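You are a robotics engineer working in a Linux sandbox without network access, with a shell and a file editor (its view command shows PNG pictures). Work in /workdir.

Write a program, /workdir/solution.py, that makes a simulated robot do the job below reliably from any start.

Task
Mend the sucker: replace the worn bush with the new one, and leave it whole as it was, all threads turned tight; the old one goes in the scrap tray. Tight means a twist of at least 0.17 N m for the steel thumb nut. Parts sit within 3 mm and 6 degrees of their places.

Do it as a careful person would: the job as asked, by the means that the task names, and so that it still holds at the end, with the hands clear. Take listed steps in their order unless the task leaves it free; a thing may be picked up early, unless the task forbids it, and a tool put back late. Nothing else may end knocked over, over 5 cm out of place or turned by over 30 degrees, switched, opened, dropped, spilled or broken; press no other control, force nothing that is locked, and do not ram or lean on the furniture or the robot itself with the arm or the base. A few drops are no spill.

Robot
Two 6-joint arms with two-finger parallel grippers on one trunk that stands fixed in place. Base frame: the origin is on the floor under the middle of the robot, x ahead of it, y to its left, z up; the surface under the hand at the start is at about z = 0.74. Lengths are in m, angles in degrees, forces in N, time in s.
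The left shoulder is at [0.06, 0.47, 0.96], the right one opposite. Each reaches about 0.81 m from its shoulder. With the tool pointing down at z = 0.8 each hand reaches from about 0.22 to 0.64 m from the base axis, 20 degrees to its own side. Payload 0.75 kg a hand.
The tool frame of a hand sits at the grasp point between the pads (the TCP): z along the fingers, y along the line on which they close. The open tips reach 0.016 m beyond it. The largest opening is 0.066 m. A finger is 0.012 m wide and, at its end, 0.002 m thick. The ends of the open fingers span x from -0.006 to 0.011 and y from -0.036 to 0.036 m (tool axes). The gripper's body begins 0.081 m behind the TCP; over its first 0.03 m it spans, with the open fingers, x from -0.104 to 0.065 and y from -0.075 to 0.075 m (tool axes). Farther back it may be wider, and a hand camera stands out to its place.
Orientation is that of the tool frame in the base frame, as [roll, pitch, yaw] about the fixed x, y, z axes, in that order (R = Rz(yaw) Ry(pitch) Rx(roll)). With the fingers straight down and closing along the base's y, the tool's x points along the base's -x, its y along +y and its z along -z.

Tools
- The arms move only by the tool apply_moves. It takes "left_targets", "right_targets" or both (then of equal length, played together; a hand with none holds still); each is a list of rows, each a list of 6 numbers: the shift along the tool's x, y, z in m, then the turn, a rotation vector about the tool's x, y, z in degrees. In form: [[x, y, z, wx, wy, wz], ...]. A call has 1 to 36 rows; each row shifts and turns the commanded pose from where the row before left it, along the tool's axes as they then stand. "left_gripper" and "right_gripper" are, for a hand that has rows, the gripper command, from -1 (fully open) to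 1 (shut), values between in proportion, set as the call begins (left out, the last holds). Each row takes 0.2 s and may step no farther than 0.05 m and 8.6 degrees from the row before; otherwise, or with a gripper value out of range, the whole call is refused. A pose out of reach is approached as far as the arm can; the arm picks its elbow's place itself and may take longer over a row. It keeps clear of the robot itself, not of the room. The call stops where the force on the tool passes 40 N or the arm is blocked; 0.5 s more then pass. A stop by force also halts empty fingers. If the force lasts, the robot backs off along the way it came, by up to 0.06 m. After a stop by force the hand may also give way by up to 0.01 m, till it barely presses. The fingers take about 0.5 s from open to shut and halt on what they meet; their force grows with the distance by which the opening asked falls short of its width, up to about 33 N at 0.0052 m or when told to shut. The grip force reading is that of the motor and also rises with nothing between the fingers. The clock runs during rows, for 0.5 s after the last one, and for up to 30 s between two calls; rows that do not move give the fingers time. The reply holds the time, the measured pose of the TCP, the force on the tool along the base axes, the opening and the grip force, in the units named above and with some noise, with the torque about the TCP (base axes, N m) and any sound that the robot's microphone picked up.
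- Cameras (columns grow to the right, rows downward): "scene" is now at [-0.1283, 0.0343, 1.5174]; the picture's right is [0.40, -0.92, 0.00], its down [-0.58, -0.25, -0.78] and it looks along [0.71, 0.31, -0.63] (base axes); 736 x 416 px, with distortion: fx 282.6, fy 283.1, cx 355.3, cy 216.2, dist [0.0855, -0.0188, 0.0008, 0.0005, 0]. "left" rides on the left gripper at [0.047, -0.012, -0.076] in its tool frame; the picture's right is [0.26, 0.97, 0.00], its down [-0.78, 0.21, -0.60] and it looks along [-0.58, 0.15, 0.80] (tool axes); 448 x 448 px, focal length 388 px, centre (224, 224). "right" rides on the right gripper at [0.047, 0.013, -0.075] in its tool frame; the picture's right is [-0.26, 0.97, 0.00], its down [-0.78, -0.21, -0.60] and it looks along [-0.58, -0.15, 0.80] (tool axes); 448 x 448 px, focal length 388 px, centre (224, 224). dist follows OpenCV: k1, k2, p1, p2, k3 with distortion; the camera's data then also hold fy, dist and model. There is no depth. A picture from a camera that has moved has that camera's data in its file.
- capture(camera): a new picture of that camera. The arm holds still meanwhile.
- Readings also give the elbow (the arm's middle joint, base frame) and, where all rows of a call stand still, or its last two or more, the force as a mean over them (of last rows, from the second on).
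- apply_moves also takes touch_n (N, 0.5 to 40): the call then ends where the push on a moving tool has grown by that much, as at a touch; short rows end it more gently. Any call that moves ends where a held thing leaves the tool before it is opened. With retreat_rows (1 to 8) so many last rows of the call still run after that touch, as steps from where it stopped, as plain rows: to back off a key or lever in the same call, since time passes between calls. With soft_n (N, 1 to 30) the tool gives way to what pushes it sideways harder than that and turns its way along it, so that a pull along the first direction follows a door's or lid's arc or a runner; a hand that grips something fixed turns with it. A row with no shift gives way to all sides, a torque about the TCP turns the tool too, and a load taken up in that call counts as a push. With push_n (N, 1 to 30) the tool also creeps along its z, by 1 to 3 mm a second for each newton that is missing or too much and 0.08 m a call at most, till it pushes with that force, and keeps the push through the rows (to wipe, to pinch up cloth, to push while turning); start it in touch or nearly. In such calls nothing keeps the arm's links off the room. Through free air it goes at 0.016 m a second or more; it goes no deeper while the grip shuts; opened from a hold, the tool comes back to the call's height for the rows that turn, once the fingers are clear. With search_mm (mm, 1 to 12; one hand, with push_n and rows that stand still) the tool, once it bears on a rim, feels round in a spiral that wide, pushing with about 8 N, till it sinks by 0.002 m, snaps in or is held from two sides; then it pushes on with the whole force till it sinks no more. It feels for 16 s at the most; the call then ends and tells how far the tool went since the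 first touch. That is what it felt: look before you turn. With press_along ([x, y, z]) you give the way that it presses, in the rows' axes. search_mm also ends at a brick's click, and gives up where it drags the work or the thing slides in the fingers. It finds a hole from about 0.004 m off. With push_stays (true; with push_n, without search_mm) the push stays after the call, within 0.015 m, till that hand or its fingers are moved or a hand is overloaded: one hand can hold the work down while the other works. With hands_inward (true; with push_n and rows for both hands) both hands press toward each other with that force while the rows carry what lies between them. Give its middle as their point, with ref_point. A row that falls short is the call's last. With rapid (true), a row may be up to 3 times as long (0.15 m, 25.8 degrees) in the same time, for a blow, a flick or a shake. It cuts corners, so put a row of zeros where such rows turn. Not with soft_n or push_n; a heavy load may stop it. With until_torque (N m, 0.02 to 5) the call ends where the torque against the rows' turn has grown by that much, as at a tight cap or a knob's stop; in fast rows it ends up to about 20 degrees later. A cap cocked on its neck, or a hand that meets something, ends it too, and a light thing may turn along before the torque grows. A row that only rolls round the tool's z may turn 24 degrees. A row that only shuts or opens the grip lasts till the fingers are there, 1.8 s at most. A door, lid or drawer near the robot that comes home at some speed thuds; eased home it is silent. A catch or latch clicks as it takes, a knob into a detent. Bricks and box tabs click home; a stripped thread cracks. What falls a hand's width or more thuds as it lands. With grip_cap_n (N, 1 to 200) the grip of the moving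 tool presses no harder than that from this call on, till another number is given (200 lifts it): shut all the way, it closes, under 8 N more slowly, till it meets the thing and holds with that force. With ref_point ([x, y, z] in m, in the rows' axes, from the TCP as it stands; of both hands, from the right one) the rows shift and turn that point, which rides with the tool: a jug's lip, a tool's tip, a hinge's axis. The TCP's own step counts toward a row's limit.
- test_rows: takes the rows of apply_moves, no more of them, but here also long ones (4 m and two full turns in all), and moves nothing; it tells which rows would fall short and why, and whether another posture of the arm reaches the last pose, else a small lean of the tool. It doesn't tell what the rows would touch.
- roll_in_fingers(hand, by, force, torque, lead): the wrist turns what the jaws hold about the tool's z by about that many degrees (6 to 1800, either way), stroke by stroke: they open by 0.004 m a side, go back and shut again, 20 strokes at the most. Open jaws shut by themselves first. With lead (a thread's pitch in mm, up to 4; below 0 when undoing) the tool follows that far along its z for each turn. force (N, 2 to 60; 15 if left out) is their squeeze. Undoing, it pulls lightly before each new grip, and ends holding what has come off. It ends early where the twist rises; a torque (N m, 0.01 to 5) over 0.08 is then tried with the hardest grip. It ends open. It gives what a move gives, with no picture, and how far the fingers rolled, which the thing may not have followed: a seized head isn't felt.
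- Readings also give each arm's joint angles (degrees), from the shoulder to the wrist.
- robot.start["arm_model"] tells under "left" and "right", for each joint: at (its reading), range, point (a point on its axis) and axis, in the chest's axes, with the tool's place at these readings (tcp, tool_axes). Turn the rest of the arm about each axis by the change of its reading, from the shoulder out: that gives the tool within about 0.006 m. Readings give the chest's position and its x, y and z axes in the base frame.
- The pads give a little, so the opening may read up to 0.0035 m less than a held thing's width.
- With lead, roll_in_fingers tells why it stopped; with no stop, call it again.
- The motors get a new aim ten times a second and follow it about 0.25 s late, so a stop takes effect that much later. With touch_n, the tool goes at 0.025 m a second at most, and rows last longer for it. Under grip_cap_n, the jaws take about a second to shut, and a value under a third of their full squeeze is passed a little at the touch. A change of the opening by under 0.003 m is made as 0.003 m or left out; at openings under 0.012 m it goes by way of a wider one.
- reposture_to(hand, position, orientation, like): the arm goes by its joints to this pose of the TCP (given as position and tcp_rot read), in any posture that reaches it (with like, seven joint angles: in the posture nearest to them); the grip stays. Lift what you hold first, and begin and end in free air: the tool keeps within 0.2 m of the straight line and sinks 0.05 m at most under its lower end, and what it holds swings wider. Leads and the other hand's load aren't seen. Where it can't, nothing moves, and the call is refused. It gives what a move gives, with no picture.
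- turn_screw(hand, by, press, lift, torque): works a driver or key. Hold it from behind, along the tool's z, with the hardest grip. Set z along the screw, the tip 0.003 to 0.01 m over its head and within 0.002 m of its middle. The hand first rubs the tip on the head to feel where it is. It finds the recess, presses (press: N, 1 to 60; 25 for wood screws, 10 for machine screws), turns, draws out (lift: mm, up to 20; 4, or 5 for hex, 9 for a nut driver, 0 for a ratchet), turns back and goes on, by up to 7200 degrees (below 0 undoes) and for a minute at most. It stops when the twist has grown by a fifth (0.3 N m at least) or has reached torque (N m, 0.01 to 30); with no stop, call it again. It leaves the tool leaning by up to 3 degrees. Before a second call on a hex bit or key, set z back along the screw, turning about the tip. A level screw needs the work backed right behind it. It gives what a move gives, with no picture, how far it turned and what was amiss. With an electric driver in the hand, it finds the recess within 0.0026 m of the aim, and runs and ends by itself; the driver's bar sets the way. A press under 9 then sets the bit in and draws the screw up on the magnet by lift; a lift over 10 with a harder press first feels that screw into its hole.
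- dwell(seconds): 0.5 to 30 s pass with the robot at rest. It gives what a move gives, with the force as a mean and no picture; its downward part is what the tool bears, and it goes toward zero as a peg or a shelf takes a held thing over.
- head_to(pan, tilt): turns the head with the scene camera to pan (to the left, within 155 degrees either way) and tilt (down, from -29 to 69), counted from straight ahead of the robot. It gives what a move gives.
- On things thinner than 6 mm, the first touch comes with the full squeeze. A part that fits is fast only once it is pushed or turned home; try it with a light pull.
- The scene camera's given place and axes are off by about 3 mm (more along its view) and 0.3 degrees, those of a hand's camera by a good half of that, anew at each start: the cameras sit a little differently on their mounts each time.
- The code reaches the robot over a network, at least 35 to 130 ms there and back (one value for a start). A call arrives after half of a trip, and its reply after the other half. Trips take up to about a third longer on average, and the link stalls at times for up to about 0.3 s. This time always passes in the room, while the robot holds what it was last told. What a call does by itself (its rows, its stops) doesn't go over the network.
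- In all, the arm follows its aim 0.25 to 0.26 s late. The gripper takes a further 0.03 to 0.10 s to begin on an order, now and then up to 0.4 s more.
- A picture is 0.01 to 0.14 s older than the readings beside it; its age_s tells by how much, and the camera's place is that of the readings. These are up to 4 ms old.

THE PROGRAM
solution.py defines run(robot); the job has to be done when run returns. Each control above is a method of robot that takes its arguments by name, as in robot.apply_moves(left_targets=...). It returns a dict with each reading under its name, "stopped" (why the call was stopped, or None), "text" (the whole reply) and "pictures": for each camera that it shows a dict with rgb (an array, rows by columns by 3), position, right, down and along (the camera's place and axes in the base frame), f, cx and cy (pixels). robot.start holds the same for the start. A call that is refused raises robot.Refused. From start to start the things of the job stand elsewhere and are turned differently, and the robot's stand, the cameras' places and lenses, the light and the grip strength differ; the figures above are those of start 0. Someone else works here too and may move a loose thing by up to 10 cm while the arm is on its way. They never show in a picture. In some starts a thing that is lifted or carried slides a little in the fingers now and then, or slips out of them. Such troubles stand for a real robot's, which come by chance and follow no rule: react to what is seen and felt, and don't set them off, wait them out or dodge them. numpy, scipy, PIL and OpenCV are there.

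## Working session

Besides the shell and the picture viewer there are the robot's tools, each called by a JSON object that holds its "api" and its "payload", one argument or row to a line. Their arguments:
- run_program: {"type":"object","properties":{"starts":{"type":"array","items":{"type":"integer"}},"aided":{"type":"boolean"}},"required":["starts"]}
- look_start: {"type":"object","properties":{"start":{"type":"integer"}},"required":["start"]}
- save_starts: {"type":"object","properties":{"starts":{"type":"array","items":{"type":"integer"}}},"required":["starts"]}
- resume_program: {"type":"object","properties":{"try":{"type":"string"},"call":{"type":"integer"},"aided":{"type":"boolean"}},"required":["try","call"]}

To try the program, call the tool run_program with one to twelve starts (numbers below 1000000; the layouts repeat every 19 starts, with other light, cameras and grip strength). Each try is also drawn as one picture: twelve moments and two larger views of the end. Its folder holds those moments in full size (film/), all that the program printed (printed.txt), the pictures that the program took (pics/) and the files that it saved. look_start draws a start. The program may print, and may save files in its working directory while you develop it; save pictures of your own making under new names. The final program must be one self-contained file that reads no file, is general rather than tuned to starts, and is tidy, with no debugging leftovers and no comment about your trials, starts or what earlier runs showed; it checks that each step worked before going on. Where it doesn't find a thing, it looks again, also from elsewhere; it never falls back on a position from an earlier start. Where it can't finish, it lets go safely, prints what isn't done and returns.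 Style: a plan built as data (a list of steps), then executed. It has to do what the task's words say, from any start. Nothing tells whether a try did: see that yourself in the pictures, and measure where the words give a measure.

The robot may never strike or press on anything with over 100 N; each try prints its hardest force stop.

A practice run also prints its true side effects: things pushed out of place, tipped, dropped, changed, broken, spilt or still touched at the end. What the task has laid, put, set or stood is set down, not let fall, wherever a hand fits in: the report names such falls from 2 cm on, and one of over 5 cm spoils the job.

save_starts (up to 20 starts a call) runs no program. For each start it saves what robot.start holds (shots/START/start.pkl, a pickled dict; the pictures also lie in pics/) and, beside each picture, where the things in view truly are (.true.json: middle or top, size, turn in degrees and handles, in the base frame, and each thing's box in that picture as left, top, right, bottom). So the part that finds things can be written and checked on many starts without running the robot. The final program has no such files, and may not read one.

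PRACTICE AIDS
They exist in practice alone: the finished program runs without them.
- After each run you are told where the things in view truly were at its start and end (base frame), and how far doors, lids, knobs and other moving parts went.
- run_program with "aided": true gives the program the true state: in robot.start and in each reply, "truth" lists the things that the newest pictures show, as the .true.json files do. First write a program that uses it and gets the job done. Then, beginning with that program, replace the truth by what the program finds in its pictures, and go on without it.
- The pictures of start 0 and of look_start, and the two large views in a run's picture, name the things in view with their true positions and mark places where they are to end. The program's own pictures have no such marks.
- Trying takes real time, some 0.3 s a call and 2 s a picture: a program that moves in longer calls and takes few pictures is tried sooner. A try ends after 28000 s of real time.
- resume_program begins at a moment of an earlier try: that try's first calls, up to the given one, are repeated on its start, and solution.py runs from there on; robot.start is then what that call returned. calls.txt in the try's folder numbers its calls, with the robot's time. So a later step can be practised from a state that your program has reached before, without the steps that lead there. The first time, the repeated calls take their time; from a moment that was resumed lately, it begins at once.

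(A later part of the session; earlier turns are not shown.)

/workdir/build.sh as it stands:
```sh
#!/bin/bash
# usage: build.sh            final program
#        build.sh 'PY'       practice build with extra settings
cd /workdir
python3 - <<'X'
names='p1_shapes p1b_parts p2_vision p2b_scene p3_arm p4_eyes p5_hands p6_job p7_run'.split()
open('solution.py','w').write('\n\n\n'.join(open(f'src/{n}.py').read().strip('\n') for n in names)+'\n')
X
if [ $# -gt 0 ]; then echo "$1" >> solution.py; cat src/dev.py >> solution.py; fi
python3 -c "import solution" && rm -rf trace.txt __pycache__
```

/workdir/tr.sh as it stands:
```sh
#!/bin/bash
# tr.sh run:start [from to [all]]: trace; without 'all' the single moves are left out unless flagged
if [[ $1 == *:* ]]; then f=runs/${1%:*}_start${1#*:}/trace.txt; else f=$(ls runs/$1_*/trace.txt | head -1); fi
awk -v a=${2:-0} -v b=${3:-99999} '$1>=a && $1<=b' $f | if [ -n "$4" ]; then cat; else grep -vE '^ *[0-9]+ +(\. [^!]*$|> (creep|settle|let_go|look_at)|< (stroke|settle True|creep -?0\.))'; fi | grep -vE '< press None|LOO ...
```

{"api": "run_program", "payload": {
  "starts": [235,236,237,238,239,240,241,242,243,244,245,246]
}}

```text
start 235: the program ran to its end; ended at 1437 s after 1065 calls; force stops 1, the hardest at 40 N; side effects: none; picture: runs/080_start235/film.png
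truly, at the start (base frame, m): sucker piston middle [0.54, 0.17, 0.802], turned -90.0 degrees; blue cover plate middle [0.54, 0.17, 0.804], turned -90.0 degrees; white spacer ring middle [0.54, 0.17, 0.832], turned -90.0 degrees; steel thumb nut middle [0.54, 0.215, 0.814], turned -90.0 degrees; steel thumb nut middle [0.54, 0.125, 0.814], turned -90.0 degrees; red sucker cup middle [0.54, 0.17, 0.847], turned -90.0 degrees; worn bush middle [0.54, 0.17, 0.793], turned -90.0 degrees; scrap tray top [0.27, -0.11, 0.744], turned -101.0 degrees; scrap tray middle [0.27, -0.11, 0.752], turned -101.0 degrees
truly, at the end (base frame, m): sucker piston middle [0.54, 0.169, 0.803], turned -85.0 degrees; new bush middle [0.54, 0.169, 0.793], turned 41.0 degrees; blue cover plate middle [0.539, 0.17, 0.804], turned -90.0 degrees; white spacer ring middle [0.541, 0.168, 0.832], turned -91.0 degrees; steel thumb nut middle [0.54, 0.215, 0.814], turned -137.0 degrees; steel thumb nut middle [0.54, 0.125, 0.814], turned -91.0 degrees; red sucker cup middle [0.541, 0.168, 0.848], turned -89.0 degrees; worn bush middle [0.27, -0.106, 0.759], turned -119.0 degrees; scrap tray top [0.27, -0.11, 0.744], turned -101.0 degrees; scrap tray middle [0.27, -0.11, 0.752], turned -101.0 degrees
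The sucker is mended, and the worn bush is in the scrap tray.

start 236: the program ran to its end; ended at 1939 s after 1622 calls; force stops 2, the hardest at 40 N; side effects: none; picture: runs/080_start236/film.png
truly, at the start (base frame, m): sucker piston middle [0.54, 0.12, 0.802], turned -90.0 degrees; new bush middle [0.472, 0.1, 0.755], turned 139.0 degrees; blue cover plate middle [0.54, 0.12, 0.804], turned -90.0 degrees; white spacer ring middle [0.54, 0.12, 0.832], turned -90.0 degrees; steel thumb nut middle [0.54, 0.165, 0.814], turned -90.0 degrees; steel thumb nut middle [0.54, 0.075, 0.814], turned -90.0 degrees; red sucker cup middle [0.54, 0.12, 0.847], turned -90.0 degrees; worn bush middle [0.54, 0.12, 0.793], turned -90.0 degrees; scrap tray top [0.27, -0.16, 0.744], turned -101.0 degrees; scrap tray middle [0.27, -0.16, 0.752], turned -101.0 degrees
truly, at the end (base frame, m): sucker piston middle [0.54, 0.12, 0.803], turned -90.0 degrees; new bush middle [0.54, 0.12, 0.793], turned 130.0 degrees; blue cover plate middle [0.369, 0.328, 0.744], turned -26.0 degrees; white spacer ring middle [0.395, 0.148, 0.746], turned -98.0 degrees; steel thumb nut middle [0.466, 0.264, 0.746], turned -31.0 degrees; steel thumb nut middle [0.368, 0.212, 0.746], turned -86.0 degrees; red sucker cup middle [0.437, 0.2, 0.748], turned -90.0 degrees; worn bush middle [0.27, -0.153, 0.759], turned -108.0 degrees; scrap tray top [0.27, -0.16, 0.744], turned -101.0 degrees; scrap tray middle [0.27, -0.16, 0.752], turned -101.0 degrees
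press piston: the fingers missed the piston
put on plate: the plate cannot be taken the right way
put on plate: the plate cannot be taken the right way
put on plate: the plate cannot be taken the right way
put on plate: the plate cannot be taken the right way
put on plate: the plate cannot be taken the right way
Not done: put on plate, screw on second nut, screw on first nut, tighten second nut, tighten first nut, put on ring, snap on cup, stand clear

start 237: the program ran to its end; ended at 1252 s after 957 calls; force stops 1, the hardest at 40 N; side effects: none; picture: runs/080_start237/film.png
truly, at the start (base frame, m): sucker piston middle [0.58, 0.255, 0.802], turned -45.0 degrees; new bush middle [0.372, 0.324, 0.755], turned 66.0 degrees; blue cover plate middle [0.58, 0.255, 0.804], turned -45.0 degrees; white spacer ring middle [0.58, 0.255, 0.832], turned -45.0 degrees; steel thumb nut middle [0.548, 0.286, 0.814], turned -45.0 degrees; steel thumb nut middle [0.612, 0.223, 0.814], turned -45.0 degrees; red sucker cup middle [0.58, 0.255, 0.847], turned -45.0 degrees; worn bush middle [0.58, 0.255, 0.793], turned -45.0 degrees; scrap tray top [0.587, -0.134, 0.744], turned -56.0 degrees; scrap tray middle [0.587, -0.134, 0.752], turned -56.0 degrees
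truly, at the end (base frame, m): sucker piston middle [0.58, 0.255, 0.802], turned -36.0 degrees; new bush middle [0.58, 0.255, 0.793], turned 69.0 degrees; blue cover plate middle [0.579, 0.255, 0.804], turned -46.0 degrees; white spacer ring middle [0.58, 0.255, 0.832], turned -47.0 degrees; steel thumb nut middle [0.548, 0.286, 0.814], turned -83.0 degrees; steel thumb nut middle [0.612, 0.223, 0.814], turned -60.0 degrees; red sucker cup middle [0.58, 0.255, 0.847], turned -43.0 degrees; worn bush middle [0.581, -0.133, 0.759], turned -103.0 degrees; scrap tray top [0.587, -0.134, 0.744], turned -56.0 degrees; scrap tray middle [0.587, -0.134, 0.752], turned -56.0 degrees
The sucker is mended, and the worn bush is in the scrap tray.

start 238: the program ran to its end; ended at 1353 s after 1017 calls; force stops 0; side effects: none; picture: runs/080_start238/film.png
truly, at the start (base frame, m): sucker piston middle [0.54, 0.17, 0.802], turned -90.0 degrees; new bush middle [0.644, 0.201, 0.755], turned 26.0 degrees; blue cover plate middle [0.54, 0.17, 0.804], turned -90.0 degrees; white spacer ring middle [0.54, 0.17, 0.832], turned -90.0 degrees; steel thumb nut middle [0.54, 0.215, 0.814], turned -90.0 degrees; steel thumb nut middle [0.54, 0.125, 0.814], turned -90.0 degrees; red sucker cup middle [0.54, 0.17, 0.847], turned -90.0 degrees; worn bush middle [0.54, 0.17, 0.793], turned -90.0 degrees; scrap tray top [0.27, -0.11, 0.744], turned -101.0 degrees; scrap tray middle [0.27, -0.11, 0.752], turned -101.0 degrees
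truly, at the end (base frame, m): sucker piston middle [0.54, 0.17, 0.802], turned -84.0 degrees; new bush middle [0.54, 0.17, 0.793], turned -3.0 degrees; blue cover plate middle [0.541, 0.17, 0.804], turned -90.0 degrees; white spacer ring middle [0.54, 0.17, 0.832], turned -90.0 degrees; steel thumb nut middle [0.54, 0.215, 0.814], turned -133.0 degrees; steel thumb nut middle [0.54, 0.125, 0.814], turned -126.0 degrees; red sucker cup middle [0.54, 0.17, 0.847], turned -90.0 degrees; worn bush middle [0.262, -0.108, 0.759], turned -118.0 degrees; scrap tray top [0.27, -0.11, 0.744], turned -101.0 degrees; scrap tray middle [0.27, -0.11, 0.752], turned -101.0 degrees
The sucker is mended, and the worn bush is in the scrap tray.

start 239: the program ran to its end; ended at 1692 s after 814 calls; force stops 0; side effects: none; picture: runs/080_start239/film.png
truly, at the start (base frame, m): new bush middle [0.601, 0.119, 0.755], turned 163.0 degrees; blue cover plate middle [0.54, 0.17, 0.804], turned -90.0 degrees; steel thumb nut middle [0.54, 0.215, 0.814], turned -90.0 degrees; steel thumb nut middle [0.54, 0.125, 0.814], turned -90.0 degrees; red sucker cup middle [0.54, 0.17, 0.847], turned -90.0 degrees; scrap tray top [0.27, -0.11, 0.744], turned -101.0 degrees; scrap tray middle [0.27, -0.11, 0.752], turned -101.0 degrees
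truly, at the end (base frame, m): sucker piston middle [0.54, 0.17, 0.803], turned -91.0 degrees; new bush middle [0.601, 0.119, 0.755], turned 163.0 degrees; blue cover plate middle [0.366, 0.373, 0.744], turned -20.0 degrees; white spacer ring middle [0.386, 0.194, 0.746], turned -99.0 degrees; steel thumb nut middle [0.363, 0.256, 0.746], turned -72.0 degrees; steel thumb nut middle [0.463, 0.309, 0.746], turned -55.0 degrees; red sucker cup middle [0.433, 0.245, 0.748], turned -89.0 degrees; worn bush middle [0.266, -0.102, 0.759], turned -120.0 degrees; scrap tray top [0.27, -0.11, 0.744], turned -101.0 degrees; scrap tray middle [0.27, -0.11, 0.752], turned -101.0 degrees
put on new bush: the new bush is nowhere to be seen
put on new bush: the new bush is nowhere to be seen
put on new bush: the new bush is nowhere to be seen
put on new bush: the new bush is nowhere to be seen
put on new bush: the new bush is nowhere to be seen
Not done: put on new bush, put on plate, screw on second nut, screw on first nut, tighten second nut, tighten first nut, put on ring, snap on cup, stand clear

start 240: the program ran to its end; ended at 1482 s after 1143 calls; force stops 2, the hardest at 40 N; side effects: none; picture: runs/080_start240/film.png
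truly, at the start (base frame, m): new bush middle [0.555, 0.252, 0.755], turned 111.0 degrees; blue cover plate middle [0.54, 0.12, 0.804], turned -90.0 degrees; steel thumb nut middle [0.54, 0.165, 0.814], turned -90.0 degrees; steel thumb nut middle [0.54, 0.075, 0.814], turned -90.0 degrees; red sucker cup middle [0.54, 0.12, 0.847], turned -90.0 degrees; scrap tray top [0.27, -0.16, 0.744], turned -101.0 degrees; scrap tray middle [0.27, -0.16, 0.752], turned -101.0 degrees
truly, at the end (base frame, m): sucker piston middle [0.54, 0.12, 0.802], turned -93.0 degrees; new bush middle [0.54, 0.12, 0.793], turned 111.0 degrees; blue cover plate middle [0.54, 0.121, 0.804], turned -90.0 degrees; white spacer ring middle [0.54, 0.12, 0.832], turned -90.0 degrees; steel thumb nut middle [0.54, 0.165, 0.814], turned -134.0 degrees; steel thumb nut middle [0.54, 0.075, 0.814], turned -76.0 degrees; red sucker cup middle [0.54, 0.12, 0.847], turned -91.0 degrees; worn bush middle [0.262, -0.158, 0.759], turned -110.0 degrees; scrap tray top [0.27, -0.16, 0.744], turned -101.0 degrees; scrap tray middle [0.27, -0.16, 0.752], turned -101.0 degrees
screw on first nut: the fingers have come off the first nut
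The sucker is mended, and the worn bush is in the scrap tray.

start 241: the program ran to its end; ended at 1477 s after 1093 calls; force stops 0; side effects: none; picture: runs/080_start241/film.png
truly, at the start (base frame, m): new bush middle [0.492, 0.171, 0.755], turned -142.0 degrees; blue cover plate middle [0.59, 0.22, 0.804], turned -90.0 degrees; white spacer ring middle [0.59, 0.22, 0.832], turned -90.0 degrees; steel thumb nut middle [0.59, 0.265, 0.814], turned -90.0 degrees; steel thumb nut middle [0.59, 0.175, 0.814], turned -90.0 degrees; red sucker cup middle [0.59, 0.22, 0.847], turned -90.0 degrees; worn bush middle [0.59, 0.22, 0.793], turned -90.0 degrees; scrap tray top [0.32, -0.06, 0.744], turned -101.0 degrees; scrap tray middle [0.32, -0.06, 0.752], turned -101.0 degrees
truly, at the end (base frame, m): sucker piston middle [0.59, 0.22, 0.802], turned -84.0 degrees; new bush middle [0.59, 0.219, 0.793], turned -147.0 degrees; blue cover plate middle [0.59, 0.22, 0.804], turned -89.0 degrees; white spacer ring middle [0.59, 0.219, 0.832], turned -93.0 degrees; steel thumb nut middle [0.59, 0.265, 0.814], turned -56.0 degrees; steel thumb nut middle [0.59, 0.175, 0.814], turned -106.0 degrees; red sucker cup middle [0.59, 0.22, 0.847], turned -88.0 degrees; worn bush middle [0.319, -0.061, 0.759], turned -112.0 degrees; scrap tray top [0.32, -0.06, 0.744], turned -101.0 degrees; scrap tray middle [0.32, -0.06, 0.752], turned -101.0 degrees
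The sucker is mended, and the worn bush is in the scrap tray.

start 242: the program ran to its end; ended at 1296 s after 940 calls; force stops 0; side effects: none; picture: runs/080_start242/film.png
truly, at the start (base frame, m): sucker piston middle [0.509, 0.255, 0.802], turned -45.0 degrees; new bush middle [0.331, 0.201, 0.755], turned -157.0 degrees; blue cover plate middle [0.509, 0.255, 0.804], turned -45.0 degrees; white spacer ring middle [0.509, 0.255, 0.832], turned -45.0 degrees; steel thumb nut middle [0.477, 0.286, 0.814], turned -45.0 degrees; steel thumb nut middle [0.541, 0.223, 0.814], turned -45.0 degrees; red sucker cup middle [0.509, 0.255, 0.847], turned -45.0 degrees; worn bush middle [0.509, 0.255, 0.793], turned -45.0 degrees; scrap tray top [0.516, -0.134, 0.744], turned -56.0 degrees; scrap tray middle [0.516, -0.134, 0.752], turned -56.0 degrees
truly, at the end (base frame, m): sucker piston middle [0.509, 0.255, 0.803], turned -34.0 degrees; new bush middle [0.509, 0.255, 0.793], turned -135.0 degrees; blue cover plate middle [0.51, 0.254, 0.804], turned -45.0 degrees; white spacer ring middle [0.51, 0.255, 0.832], turned -70.0 degrees; steel thumb nut middle [0.477, 0.286, 0.814], turned -81.0 degrees; steel thumb nut middle [0.541, 0.223, 0.814], turned -73.0 degrees; red sucker cup middle [0.509, 0.255, 0.847], turned -44.0 degrees; worn bush middle [0.516, -0.135, 0.759], turned -99.0 degrees; scrap tray top [0.516, -0.134, 0.744], turned -56.0 degrees; scrap tray middle [0.516, -0.134, 0.752], turned -56.0 degrees; leaflet middle [0.726, 0.406, 0.873], turned -46.0 degrees
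The sucker is mended, and the worn bush is in the scrap tray.

start 243: the program ran to its end; ended at 1400 s after 1065 calls; force stops 1, the hardest at 40 N; side effects: none; picture: runs/080_start243/film.png
truly, at the start (base frame, m): sucker piston middle [0.54, 0.17, 0.802], turned -90.0 degrees; new bush middle [0.605, 0.105, 0.755], turned -56.0 degrees; blue cover plate middle [0.54, 0.17, 0.804], turned -90.0 degrees; white spacer ring middle [0.54, 0.17, 0.832], turned -90.0 degrees; steel thumb nut middle [0.54, 0.215, 0.814], turned -90.0 degrees; steel thumb nut middle [0.54, 0.125, 0.814], turned -90.0 degrees; red sucker cup middle [0.54, 0.17, 0.847], turned -90.0 degrees; worn bush middle [0.54, 0.17, 0.793], turned -90.0 degrees; scrap tray top [0.27, -0.11, 0.744], turned -101.0 degrees; scrap tray middle [0.27, -0.11, 0.752], turned -101.0 degrees
truly, at the end (base frame, m): sucker piston middle [0.54, 0.17, 0.802], turned -91.0 degrees; new bush middle [0.54, 0.169, 0.793], turned -109.0 degrees; blue cover plate middle [0.539, 0.17, 0.804], turned -90.0 degrees; white spacer ring middle [0.54, 0.17, 0.832], turned -90.0 degrees; steel thumb nut middle [0.54, 0.215, 0.814], turned -128.0 degrees; steel thumb nut middle [0.54, 0.125, 0.814], turned -69.0 degrees; red sucker cup middle [0.54, 0.17, 0.847], turned -90.0 degrees; worn bush middle [0.276, -0.115, 0.759], turned -117.0 degrees; scrap tray top [0.27, -0.11, 0.744], turned -101.0 degrees; scrap tray middle [0.27, -0.11, 0.752], turned -101.0 degrees
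The sucker is mended, and the worn bush is in the scrap tray.

start 244: the program ran to its end; ended at 1514 s after 1133 calls; force stops 2, the hardest at 40 N; side effects: none; picture: runs/080_start244/film.png
truly, at the start (base frame, m): new bush middle [0.457, 0.131, 0.755], turned 26.0 degrees; blue cover plate middle [0.54, 0.12, 0.804], turned -90.0 degrees; steel thumb nut middle [0.54, 0.165, 0.814], turned -90.0 degrees; steel thumb nut middle [0.54, 0.075, 0.814], turned -90.0 degrees; red sucker cup middle [0.54, 0.12, 0.847], turned -90.0 degrees; worn bush middle [0.54, 0.12, 0.793], turned -90.0 degrees; scrap tray top [0.27, -0.16, 0.744], turned -101.0 degrees; scrap tray middle [0.27, -0.16, 0.752], turned -101.0 degrees
truly, at the end (base frame, m): sucker piston middle [0.54, 0.12, 0.802], turned -90.0 degrees; new bush middle [0.54, 0.119, 0.793], turned 36.0 degrees; blue cover plate middle [0.54, 0.12, 0.804], turned -90.0 degrees; white spacer ring middle [0.54, 0.119, 0.832], turned -93.0 degrees; steel thumb nut middle [0.54, 0.165, 0.814], turned -78.0 degrees; steel thumb nut middle [0.54, 0.075, 0.814], turned -107.0 degrees; red sucker cup middle [0.54, 0.12, 0.847], turned -91.0 degrees; worn bush middle [0.273, -0.165, 0.759], turned -121.0 degrees; scrap tray top [0.27, -0.16, 0.744], turned -101.0 degrees; scrap tray middle [0.27, -0.16, 0.752], turned -101.0 degrees
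The sucker is mended, and the worn bush is in the scrap tray.

start 245: the program ran to its end; ended at 1327 s after 996 calls; force stops 0; side effects: none; picture: runs/080_start245/film.png
truly, at the start (base frame, m): new bush middle [0.621, 0.075, 0.755], turned 72.0 degrees; blue cover plate middle [0.54, 0.17, 0.804], turned -90.0 degrees; steel thumb nut middle [0.54, 0.215, 0.814], turned -90.0 degrees; steel thumb nut middle [0.54, 0.125, 0.814], turned -90.0 degrees; red sucker cup middle [0.54, 0.17, 0.847], turned -90.0 degrees; worn bush middle [0.54, 0.17, 0.793], turned -90.0 degrees; scrap tray top [0.487, 0.043, 0.744], turned -56.0 degrees; scrap tray middle [0.487, 0.043, 0.752], turned -56.0 degrees
truly, at the end (base frame, m): sucker piston middle [0.54, 0.17, 0.802], turned -91.0 degrees; new bush middle [0.54, 0.17, 0.793], turned -2.0 degrees; blue cover plate middle [0.54, 0.169, 0.804], turned -90.0 degrees; white spacer ring middle [0.54, 0.17, 0.832], turned -91.0 degrees; steel thumb nut middle [0.54, 0.215, 0.814], turned -129.0 degrees; steel thumb nut middle [0.54, 0.125, 0.814], turned -106.0 degrees; red sucker cup middle [0.54, 0.17, 0.847], turned -90.0 degrees; worn bush middle [0.487, 0.043, 0.759], turned -95.0 degrees; scrap tray top [0.487, 0.043, 0.744], turned -56.0 degrees; scrap tray middle [0.487, 0.043, 0.752], turned -56.0 degrees
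The sucker is mended, and the worn bush is in the scrap tray.

start 246: the program ran to its end; ended at 1297 s after 945 calls; force stops 0; side effects: none; picture: runs/080_start246/film.png
truly, at the start (base frame, m): sucker piston middle [0.54, 0.17, 0.802], turned -90.0 degrees; new bush middle [0.609, 0.305, 0.755], turned 20.0 degrees; blue cover plate middle [0.54, 0.17, 0.804], turned -90.0 degrees; white spacer ring middle [0.54, 0.17, 0.832], turned -90.0 degrees; steel thumb nut middle [0.54, 0.215, 0.814], turned -90.0 degrees; steel thumb nut middle [0.54, 0.125, 0.814], turned -90.0 degrees; red sucker cup middle [0.54, 0.17, 0.847], turned -90.0 degrees; worn bush middle [0.54, 0.17, 0.793], turned -90.0 degrees; scrap tray top [0.27, -0.11, 0.744], turned -101.0 degrees; scrap tray middle [0.27, -0.11, 0.752], turned -101.0 degrees
truly, at the end (base frame, m): sucker piston middle [0.54, 0.17, 0.802], turned -89.0 degrees; new bush middle [0.541, 0.169, 0.793], turned -2.0 degrees; blue cover plate middle [0.541, 0.169, 0.804], turned -90.0 degrees; white spacer ring middle [0.54, 0.17, 0.832], turned -87.0 degrees; steel thumb nut middle [0.54, 0.215, 0.814], turned -128.0 degrees; steel thumb nut middle [0.54, 0.125, 0.814], turned -76.0 degrees; red sucker cup middle [0.54, 0.17, 0.847], turned -88.0 degrees; worn bush middle [0.274, -0.106, 0.759], turned -106.0 degrees; scrap tray top [0.27, -0.11, 0.744], turned -101.0 degrees; scrap tray middle [0.27, -0.11, 0.752], turned -101.0 degrees
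The sucker is mended, and the worn bush is in the scrap tray.
```

```bash
cd /workdir; ./build.sh 'TRIES=2;UPTO=13'; cat m2.py; ls runs/080_start239/pics | wc -l; grep -n capture runs/080_start239/calls.txt | wc -l; ls runs/080_start239/pics | sed -n '60,100p' | tr '\n' ' '
```

```text
import sys,cv2,numpy as np
run=sys.argv[1];ims=[]
for n in sys.argv[2:]:
    im=cv2.imread(f'runs/{run}/pics/{int(n):03d}_left.png');cv2.putText(im,n,(4,16),0,0.55,(0,255,0),2);ims.append(im)
while len(ims)%3 and len(ims)>3: ims.append(ims[0]*0)
cv2.imwrite('v/a.png',np.vstack([np.hstack(ims[k:k+3]) for k in range(0,len(ims),3)]))
406
200
218_left.png 220_left.json 220_left.png 292_left.json 292_left.png 294_left.json 294_left.png 305_left.json 305_left.png 307_left.json 307_left.png 309_left.json 309_left.png 386_left.json 386_left.png 388_left.json 388_left.png 399_left.json 399_left.png 401_left.json 401_left.png 403_left.json 403_left.png 421_left.json 421_left.png 423_left.json 423_left.png 434_left.json 434_left.png 436_left.json 436_left.png 439_left.json 439_left.png 460_left.json 460_left.png 462_scene.json 462_scene.png 465_left.json 465_left.png 476_left.json 476_left.png 
```

{"api": "run_program", "payload": {
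  "starts": [236,239],
  "aided": true
}}

```text
start 236: the program ran to its end; ended at 849 s after 673 calls; force stops 4, the hardest at 40 N; side effects: none; picture: runs/081_start236/film.png
truly, at the start (base frame, m): sucker piston middle [0.54, 0.12, 0.802], turned -90.0 degrees; new bush middle [0.472, 0.1, 0.755], turned 139.0 degrees; blue cover plate middle [0.54, 0.12, 0.804], turned -90.0 degrees; white spacer ring middle [0.54, 0.12, 0.832], turned -90.0 degrees; steel thumb nut middle [0.54, 0.165, 0.814], turned -90.0 degrees; steel thumb nut middle [0.54, 0.075, 0.814], turned -90.0 degrees; red sucker cup middle [0.54, 0.12, 0.847], turned -90.0 degrees; worn bush middle [0.54, 0.12, 0.793], turned -90.0 degrees; scrap tray top [0.27, -0.16, 0.744], turned -101.0 degrees; scrap tray middle [0.27, -0.16, 0.752], turned -101.0 degrees
truly, at the end (base frame, m): sucker piston middle [0.54, 0.12, 0.803], turned -91.0 degrees; new bush middle [0.54, 0.12, 0.793], turned 131.0 degrees; blue cover plate middle [0.541, 0.12, 0.804], turned -90.0 degrees; white spacer ring middle [0.393, 0.149, 0.746], turned -98.0 degrees; steel thumb nut middle [0.466, 0.264, 0.746], turned -1.0 degrees; steel thumb nut middle [0.366, 0.213, 0.746], turned -57.0 degrees; red sucker cup middle [0.438, 0.2, 0.748], turned -90.0 degrees; worn bush middle [0.27, -0.154, 0.759], turned -106.0 degrees; scrap tray top [0.27, -0.16, 0.744], turned -101.0 degrees; leaflet middle [0.843, 0.115, 0.873], turned -93.0 degrees; scrap tray middle [0.27, -0.16, 0.752], turned -101.0 degrees
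The sucker is mended, and the worn bush is in the scrap tray.

calls 673 pictures 75 real 744 clock 849.2

start 239: the program ran to its end; ended at 1083 s after 599 calls; force stops 1, the hardest at 40 N; side effects: none; picture: runs/081_start239/film.png
truly, at the start (base frame, m): new bush middle [0.601, 0.119, 0.755], turned 163.0 degrees; blue cover plate middle [0.54, 0.17, 0.804], turned -90.0 degrees; steel thumb nut middle [0.54, 0.215, 0.814], turned -90.0 degrees; steel thumb nut middle [0.54, 0.125, 0.814], turned -90.0 degrees; red sucker cup middle [0.54, 0.17, 0.847], turned -90.0 degrees; scrap tray top [0.27, -0.11, 0.744], turned -101.0 degrees; scrap tray middle [0.27, -0.11, 0.752], turned -101.0 degrees
truly, at the end (base frame, m): sucker piston middle [0.54, 0.17, 0.803], turned -88.0 degrees; new bush middle [0.601, 0.119, 0.755], turned 163.0 degrees; blue cover plate middle [0.405, 0.075, 0.744], turned -51.0 degrees; white spacer ring middle [0.462, 0.299, 0.746], turned -83.0 degrees; steel thumb nut middle [0.39, 0.291, 0.746], turned -8.0 degrees; steel thumb nut middle [0.38, 0.194, 0.746], turned -76.0 degrees; red sucker cup middle [0.434, 0.236, 0.748], turned -90.0 degrees; worn bush middle [0.271, -0.099, 0.759], turned -119.0 degrees; scrap tray top [0.27, -0.11, 0.744], turned -101.0 degrees; scrap tray middle [0.27, -0.11, 0.752], turned -101.0 degrees
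[544] put on new bush: the new bush is nowhere to be seen
put on new bush: the new bush is nowhere to be seen
Not done: put on new bush, put on plate

calls 599 pictures 118 real 941 clock 1083.3
```

```bash
cd /workdir && ./tr.sh 081:239 0 30 | cut -c1-170 | head -30; ./tr.sh 081:239 480 545 | grep -v "sight\|look_at" | cut -c1-170 | head -50; ./tr.sh 081:236 | grep -A14 "put_on plate" | cut -c1-170
```

```text
0 == 0 @call 0 clock 0.0
0 ##### survey
5 > calibrate
7 < sight 0.73/1241 corr [-0.8 4.8 -0.2] [0.3 -1.3 -7.8]
8 < find_mount True 0.96/141
10 < sight 0.68/1231 corr [0.3 2.6 0.1] [-0.1 0 0]
12 < sight 0.70/1172 corr [0.7 -1.1 0.3] [0.1 -0.1 -0]
13 > search new bush
15 < sight 0.71/1210 corr [-0.4 -0.3 -0.1] [0 0.1 -0.1]
15 < scan new bush True REST -132 0.62/113 foot [49 58.4 0.6] mid [48.9 58.3] tilt 0.6 | true [51 61] foot 0 tilt 0
15 == 1 @call 15 clock 25.4
15 ##### take_off cup
15 > reach_for cup 0
18 < sight 0.66/623 corr [0.9 1.7 -0] [0.1 0.1 0]
18 < locate cup True 0.74/135 foot [0.1 0 98.6] mid [0.1 0.1] tilt 0.2 | true [0 0] foot 99 tilt 0
20 < sight 0.63/627 corr [-0.2 0.2 -0.1] [0.1 0 -0.1]
20 < locate cup True 0.74/139 foot [0.1 -0.1 98.5] mid [0.2 0.2] tilt 1.9 | true [0 0] foot 99 tilt 0
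23 > draw_off cup
29 ! apply_moves HEARD pop None None None clock 48.5
29 foot [1.7 2.7 115.7] hd -32 lag [0 4.3 0.8 -0.2 1.1 0.1] eff 35.1 w 30.0 g 33 F [19 -11 -19] Tz 0.0 tw 0.01 !HEARD pop 
480 < scan new bush False REST -180 foot [26.4 11.7 52.4] mid [26.2 11.6] tilt 1.0 | true [51 61] foot 0 tilt 0
482 < scan new bush False REST -180 foot [26.4 11.7 52.4] mid [26.2 11.6] tilt 1.0 | true [51 61] foot 0 tilt 0
484 < scan new bush False REST -180 foot [26.4 11.7 52.4] mid [26.2 11.6] tilt 1.0 | true [51 61] foot 0 tilt 0
487 < scan new bush True REST -90 0.46/228 foot [55.3 48.6 1.2] mid [55.3 48.6] tilt 0.0 | true [51 61] foot 0 tilt 0
489 < scan new bush False REST -90 0.30/224 foot [55.3 48.6 1.2] mid [55.3 48.6] tilt 0.0 | true [51 61] foot 0 tilt 0
489 > search new bush 
489 < scan new bush False REST -90 0.25/233 foot [55.3 48.6 1.2] mid [55.3 48.6] tilt 0.0 | true [51 61] foot 0 tilt 0
491 < scan new bush False REST -90 foot [55.3 48.6 1.2] mid [55.3 48.6] tilt 0.0 | true [51 61] foot 0 tilt 0
494 < scan new bush False REST -90 0.61/231 foot [55.3 48.6 1.2] mid [55.3 48.6] tilt 0.0 | true [51 61] foot 0 tilt 0
497 < scan new bush False REST -90 foot [55.3 48.6 1.2] mid [55.3 48.6] tilt 0.0 | true [51 61] foot 0 tilt 0
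499 < scan new bush False REST -90 foot [55.3 48.6 1.2] mid [55.3 48.6] tilt 0.0 | true [51 61] foot 0 tilt 0
502 < scan new bush False REST -90 foot [55.3 48.6 1.2] mid [55.3 48.6] tilt 0.0 | true [51 61] foot 0 tilt 0
504 < scan new bush False REST -90 foot [55.3 48.6 1.2] mid [55.3 48.6] tilt 0.0 | true [51 61] foot 0 tilt 0
506 < scan new bush False REST -90 foot [55.3 48.6 1.2] mid [55.3 48.6] tilt 0.0 | true [51 61] foot 0 tilt 0
509 < scan new bush False REST -90 foot [55.3 48.6 1.2] mid [55.3 48.6] tilt 0.0 | true [51 61] foot 0 tilt 0
511 < scan new bush False REST -90 foot [55.3 48.6 1.2] mid [55.3 48.6] tilt 0.0 | true [51 61] foot 0 tilt 0
513 < scan new bush False REST -90 foot [55.3 48.6 1.2] mid [55.3 48.6] tilt 0.0 | true [51 61] foot 0 tilt 0
516 < scan new bush False REST -90 foot [55.3 48.6 1.2] mid [55.3 48.6] tilt 0.0 | true [51 61] foot 0 tilt 0
518 < scan new bush False REST -90 foot [55.3 48.6 1.2] mid [55.3 48.6] tilt 0.0 | true [51 61] foot 0 tilt 0
520 < scan new bush False REST -90 foot [55.3 48.6 1.2] mid [55.3 48.6] tilt 0.0 | true [51 61] foot 0 tilt 0
523 < scan new bush False REST -90 foot [55.3 48.6 1.2] mid [55.3 48.6] tilt 0.0 | true [51 61] foot 0 tilt 0
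525 < scan new bush False REST -90 foot [55.3 48.6 1.2] mid [55.3 48.6] tilt 0.0 | true [51 61] foot 0 tilt 0
527 < scan new bush False REST -90 foot [55.3 48.6 1.2] mid [55.3 48.6] tilt 0.0 | true [51 61] foot 0 tilt 0
530 < scan new bush False REST -90 foot [55.3 48.6 1.2] mid [55.3 48.6] tilt 0.0 | true [51 61] foot 0 tilt 0
532 < scan new bush False REST -90 foot [55.3 48.6 1.2] mid [55.3 48.6] tilt 0.0 | true [51 61] foot 0 tilt 0
534 < scan new bush False REST -90 foot [55.3 48.6 1.2] mid [55.3 48.6] tilt 0.0 | true [51 61] foot 0 tilt 0
537 < scan new bush False REST -90 foot [55.3 48.6 1.2] mid [55.3 48.6] tilt 0.0 | true [51 61] foot 0 tilt 0
539 < scan new bush False REST -90 foot [55.3 48.6 1.2] mid [55.3 48.6] tilt 0.0 | true [51 61] foot 0 tilt 0
541 < scan new bush False REST -90 foot [55.3 48.6 1.2] mid [55.3 48.6] tilt 0.0 | true [51 61] foot 0 tilt 0
544 < scan new bush False REST -90 foot [55.3 48.6 1.2] mid [55.3 48.6] tilt 0.0 | true [51 61] foot 0 tilt 0
544 < search RAISED Trouble the new bush is nowhere to be seen
544 < reach_for RAISED Trouble the new bush is nowhere to be seen
544 < carry_to_pin RAISED Trouble the new bush is nowhere to be seen
544 STEP RAISED the new bush is nowhere to be seen
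544 > recover
622 ##### put_on plate
622 > carry_to_pin plate
622 < stance (-89.50,15)
622 > reach_for plate 15
624 < locate plate True 0.78/171 foot [-209.5 -168.9 0.1] mid [-209.6 -168.9] tilt 0.3 | true [-209 -169] foot 0 tilt 0
626 < locate plate True 0.75/178 foot [-209.5 -168.8 -0.2] mid [-209.5 -168.8] tilt 0.3 | true [-209 -169] foot 0 tilt 0
634 < creep 3.63
635 < see_held plate 0.76/172 moved [0.5 0.2 0.4] [-0.9 -0.1 1.2] foot [-204.8 -164.6 16.6] tilt 2.0 | true [-204 -165] foot 15 tilt 1
635 < stance (-89.50,14.87)
636 > thread_on plate 6
637 < see_held plate 0.77/171 moved [-0.1 0 0.1] [0 -0.1 -0] foot [-2 1.6 123.1] tilt 0.5 | true [-2 2] foot 122 tilt 1
637 < sight 0.63/119 corr [0.9 -0.3 -0.4] [0 -0.2 -0.2]
647 < creep 1.28
648 < see_held plate 0.74/163 moved [0.1 0 -0.1] [0 0 -0.1] foot [0 -1.4 83.7] tilt 0.4 | true [0 -1] foot 84 tilt 0
648 < sight 0.64/56 corr [-0.9 0.3 -0] [0 0.2 -0.1]
```

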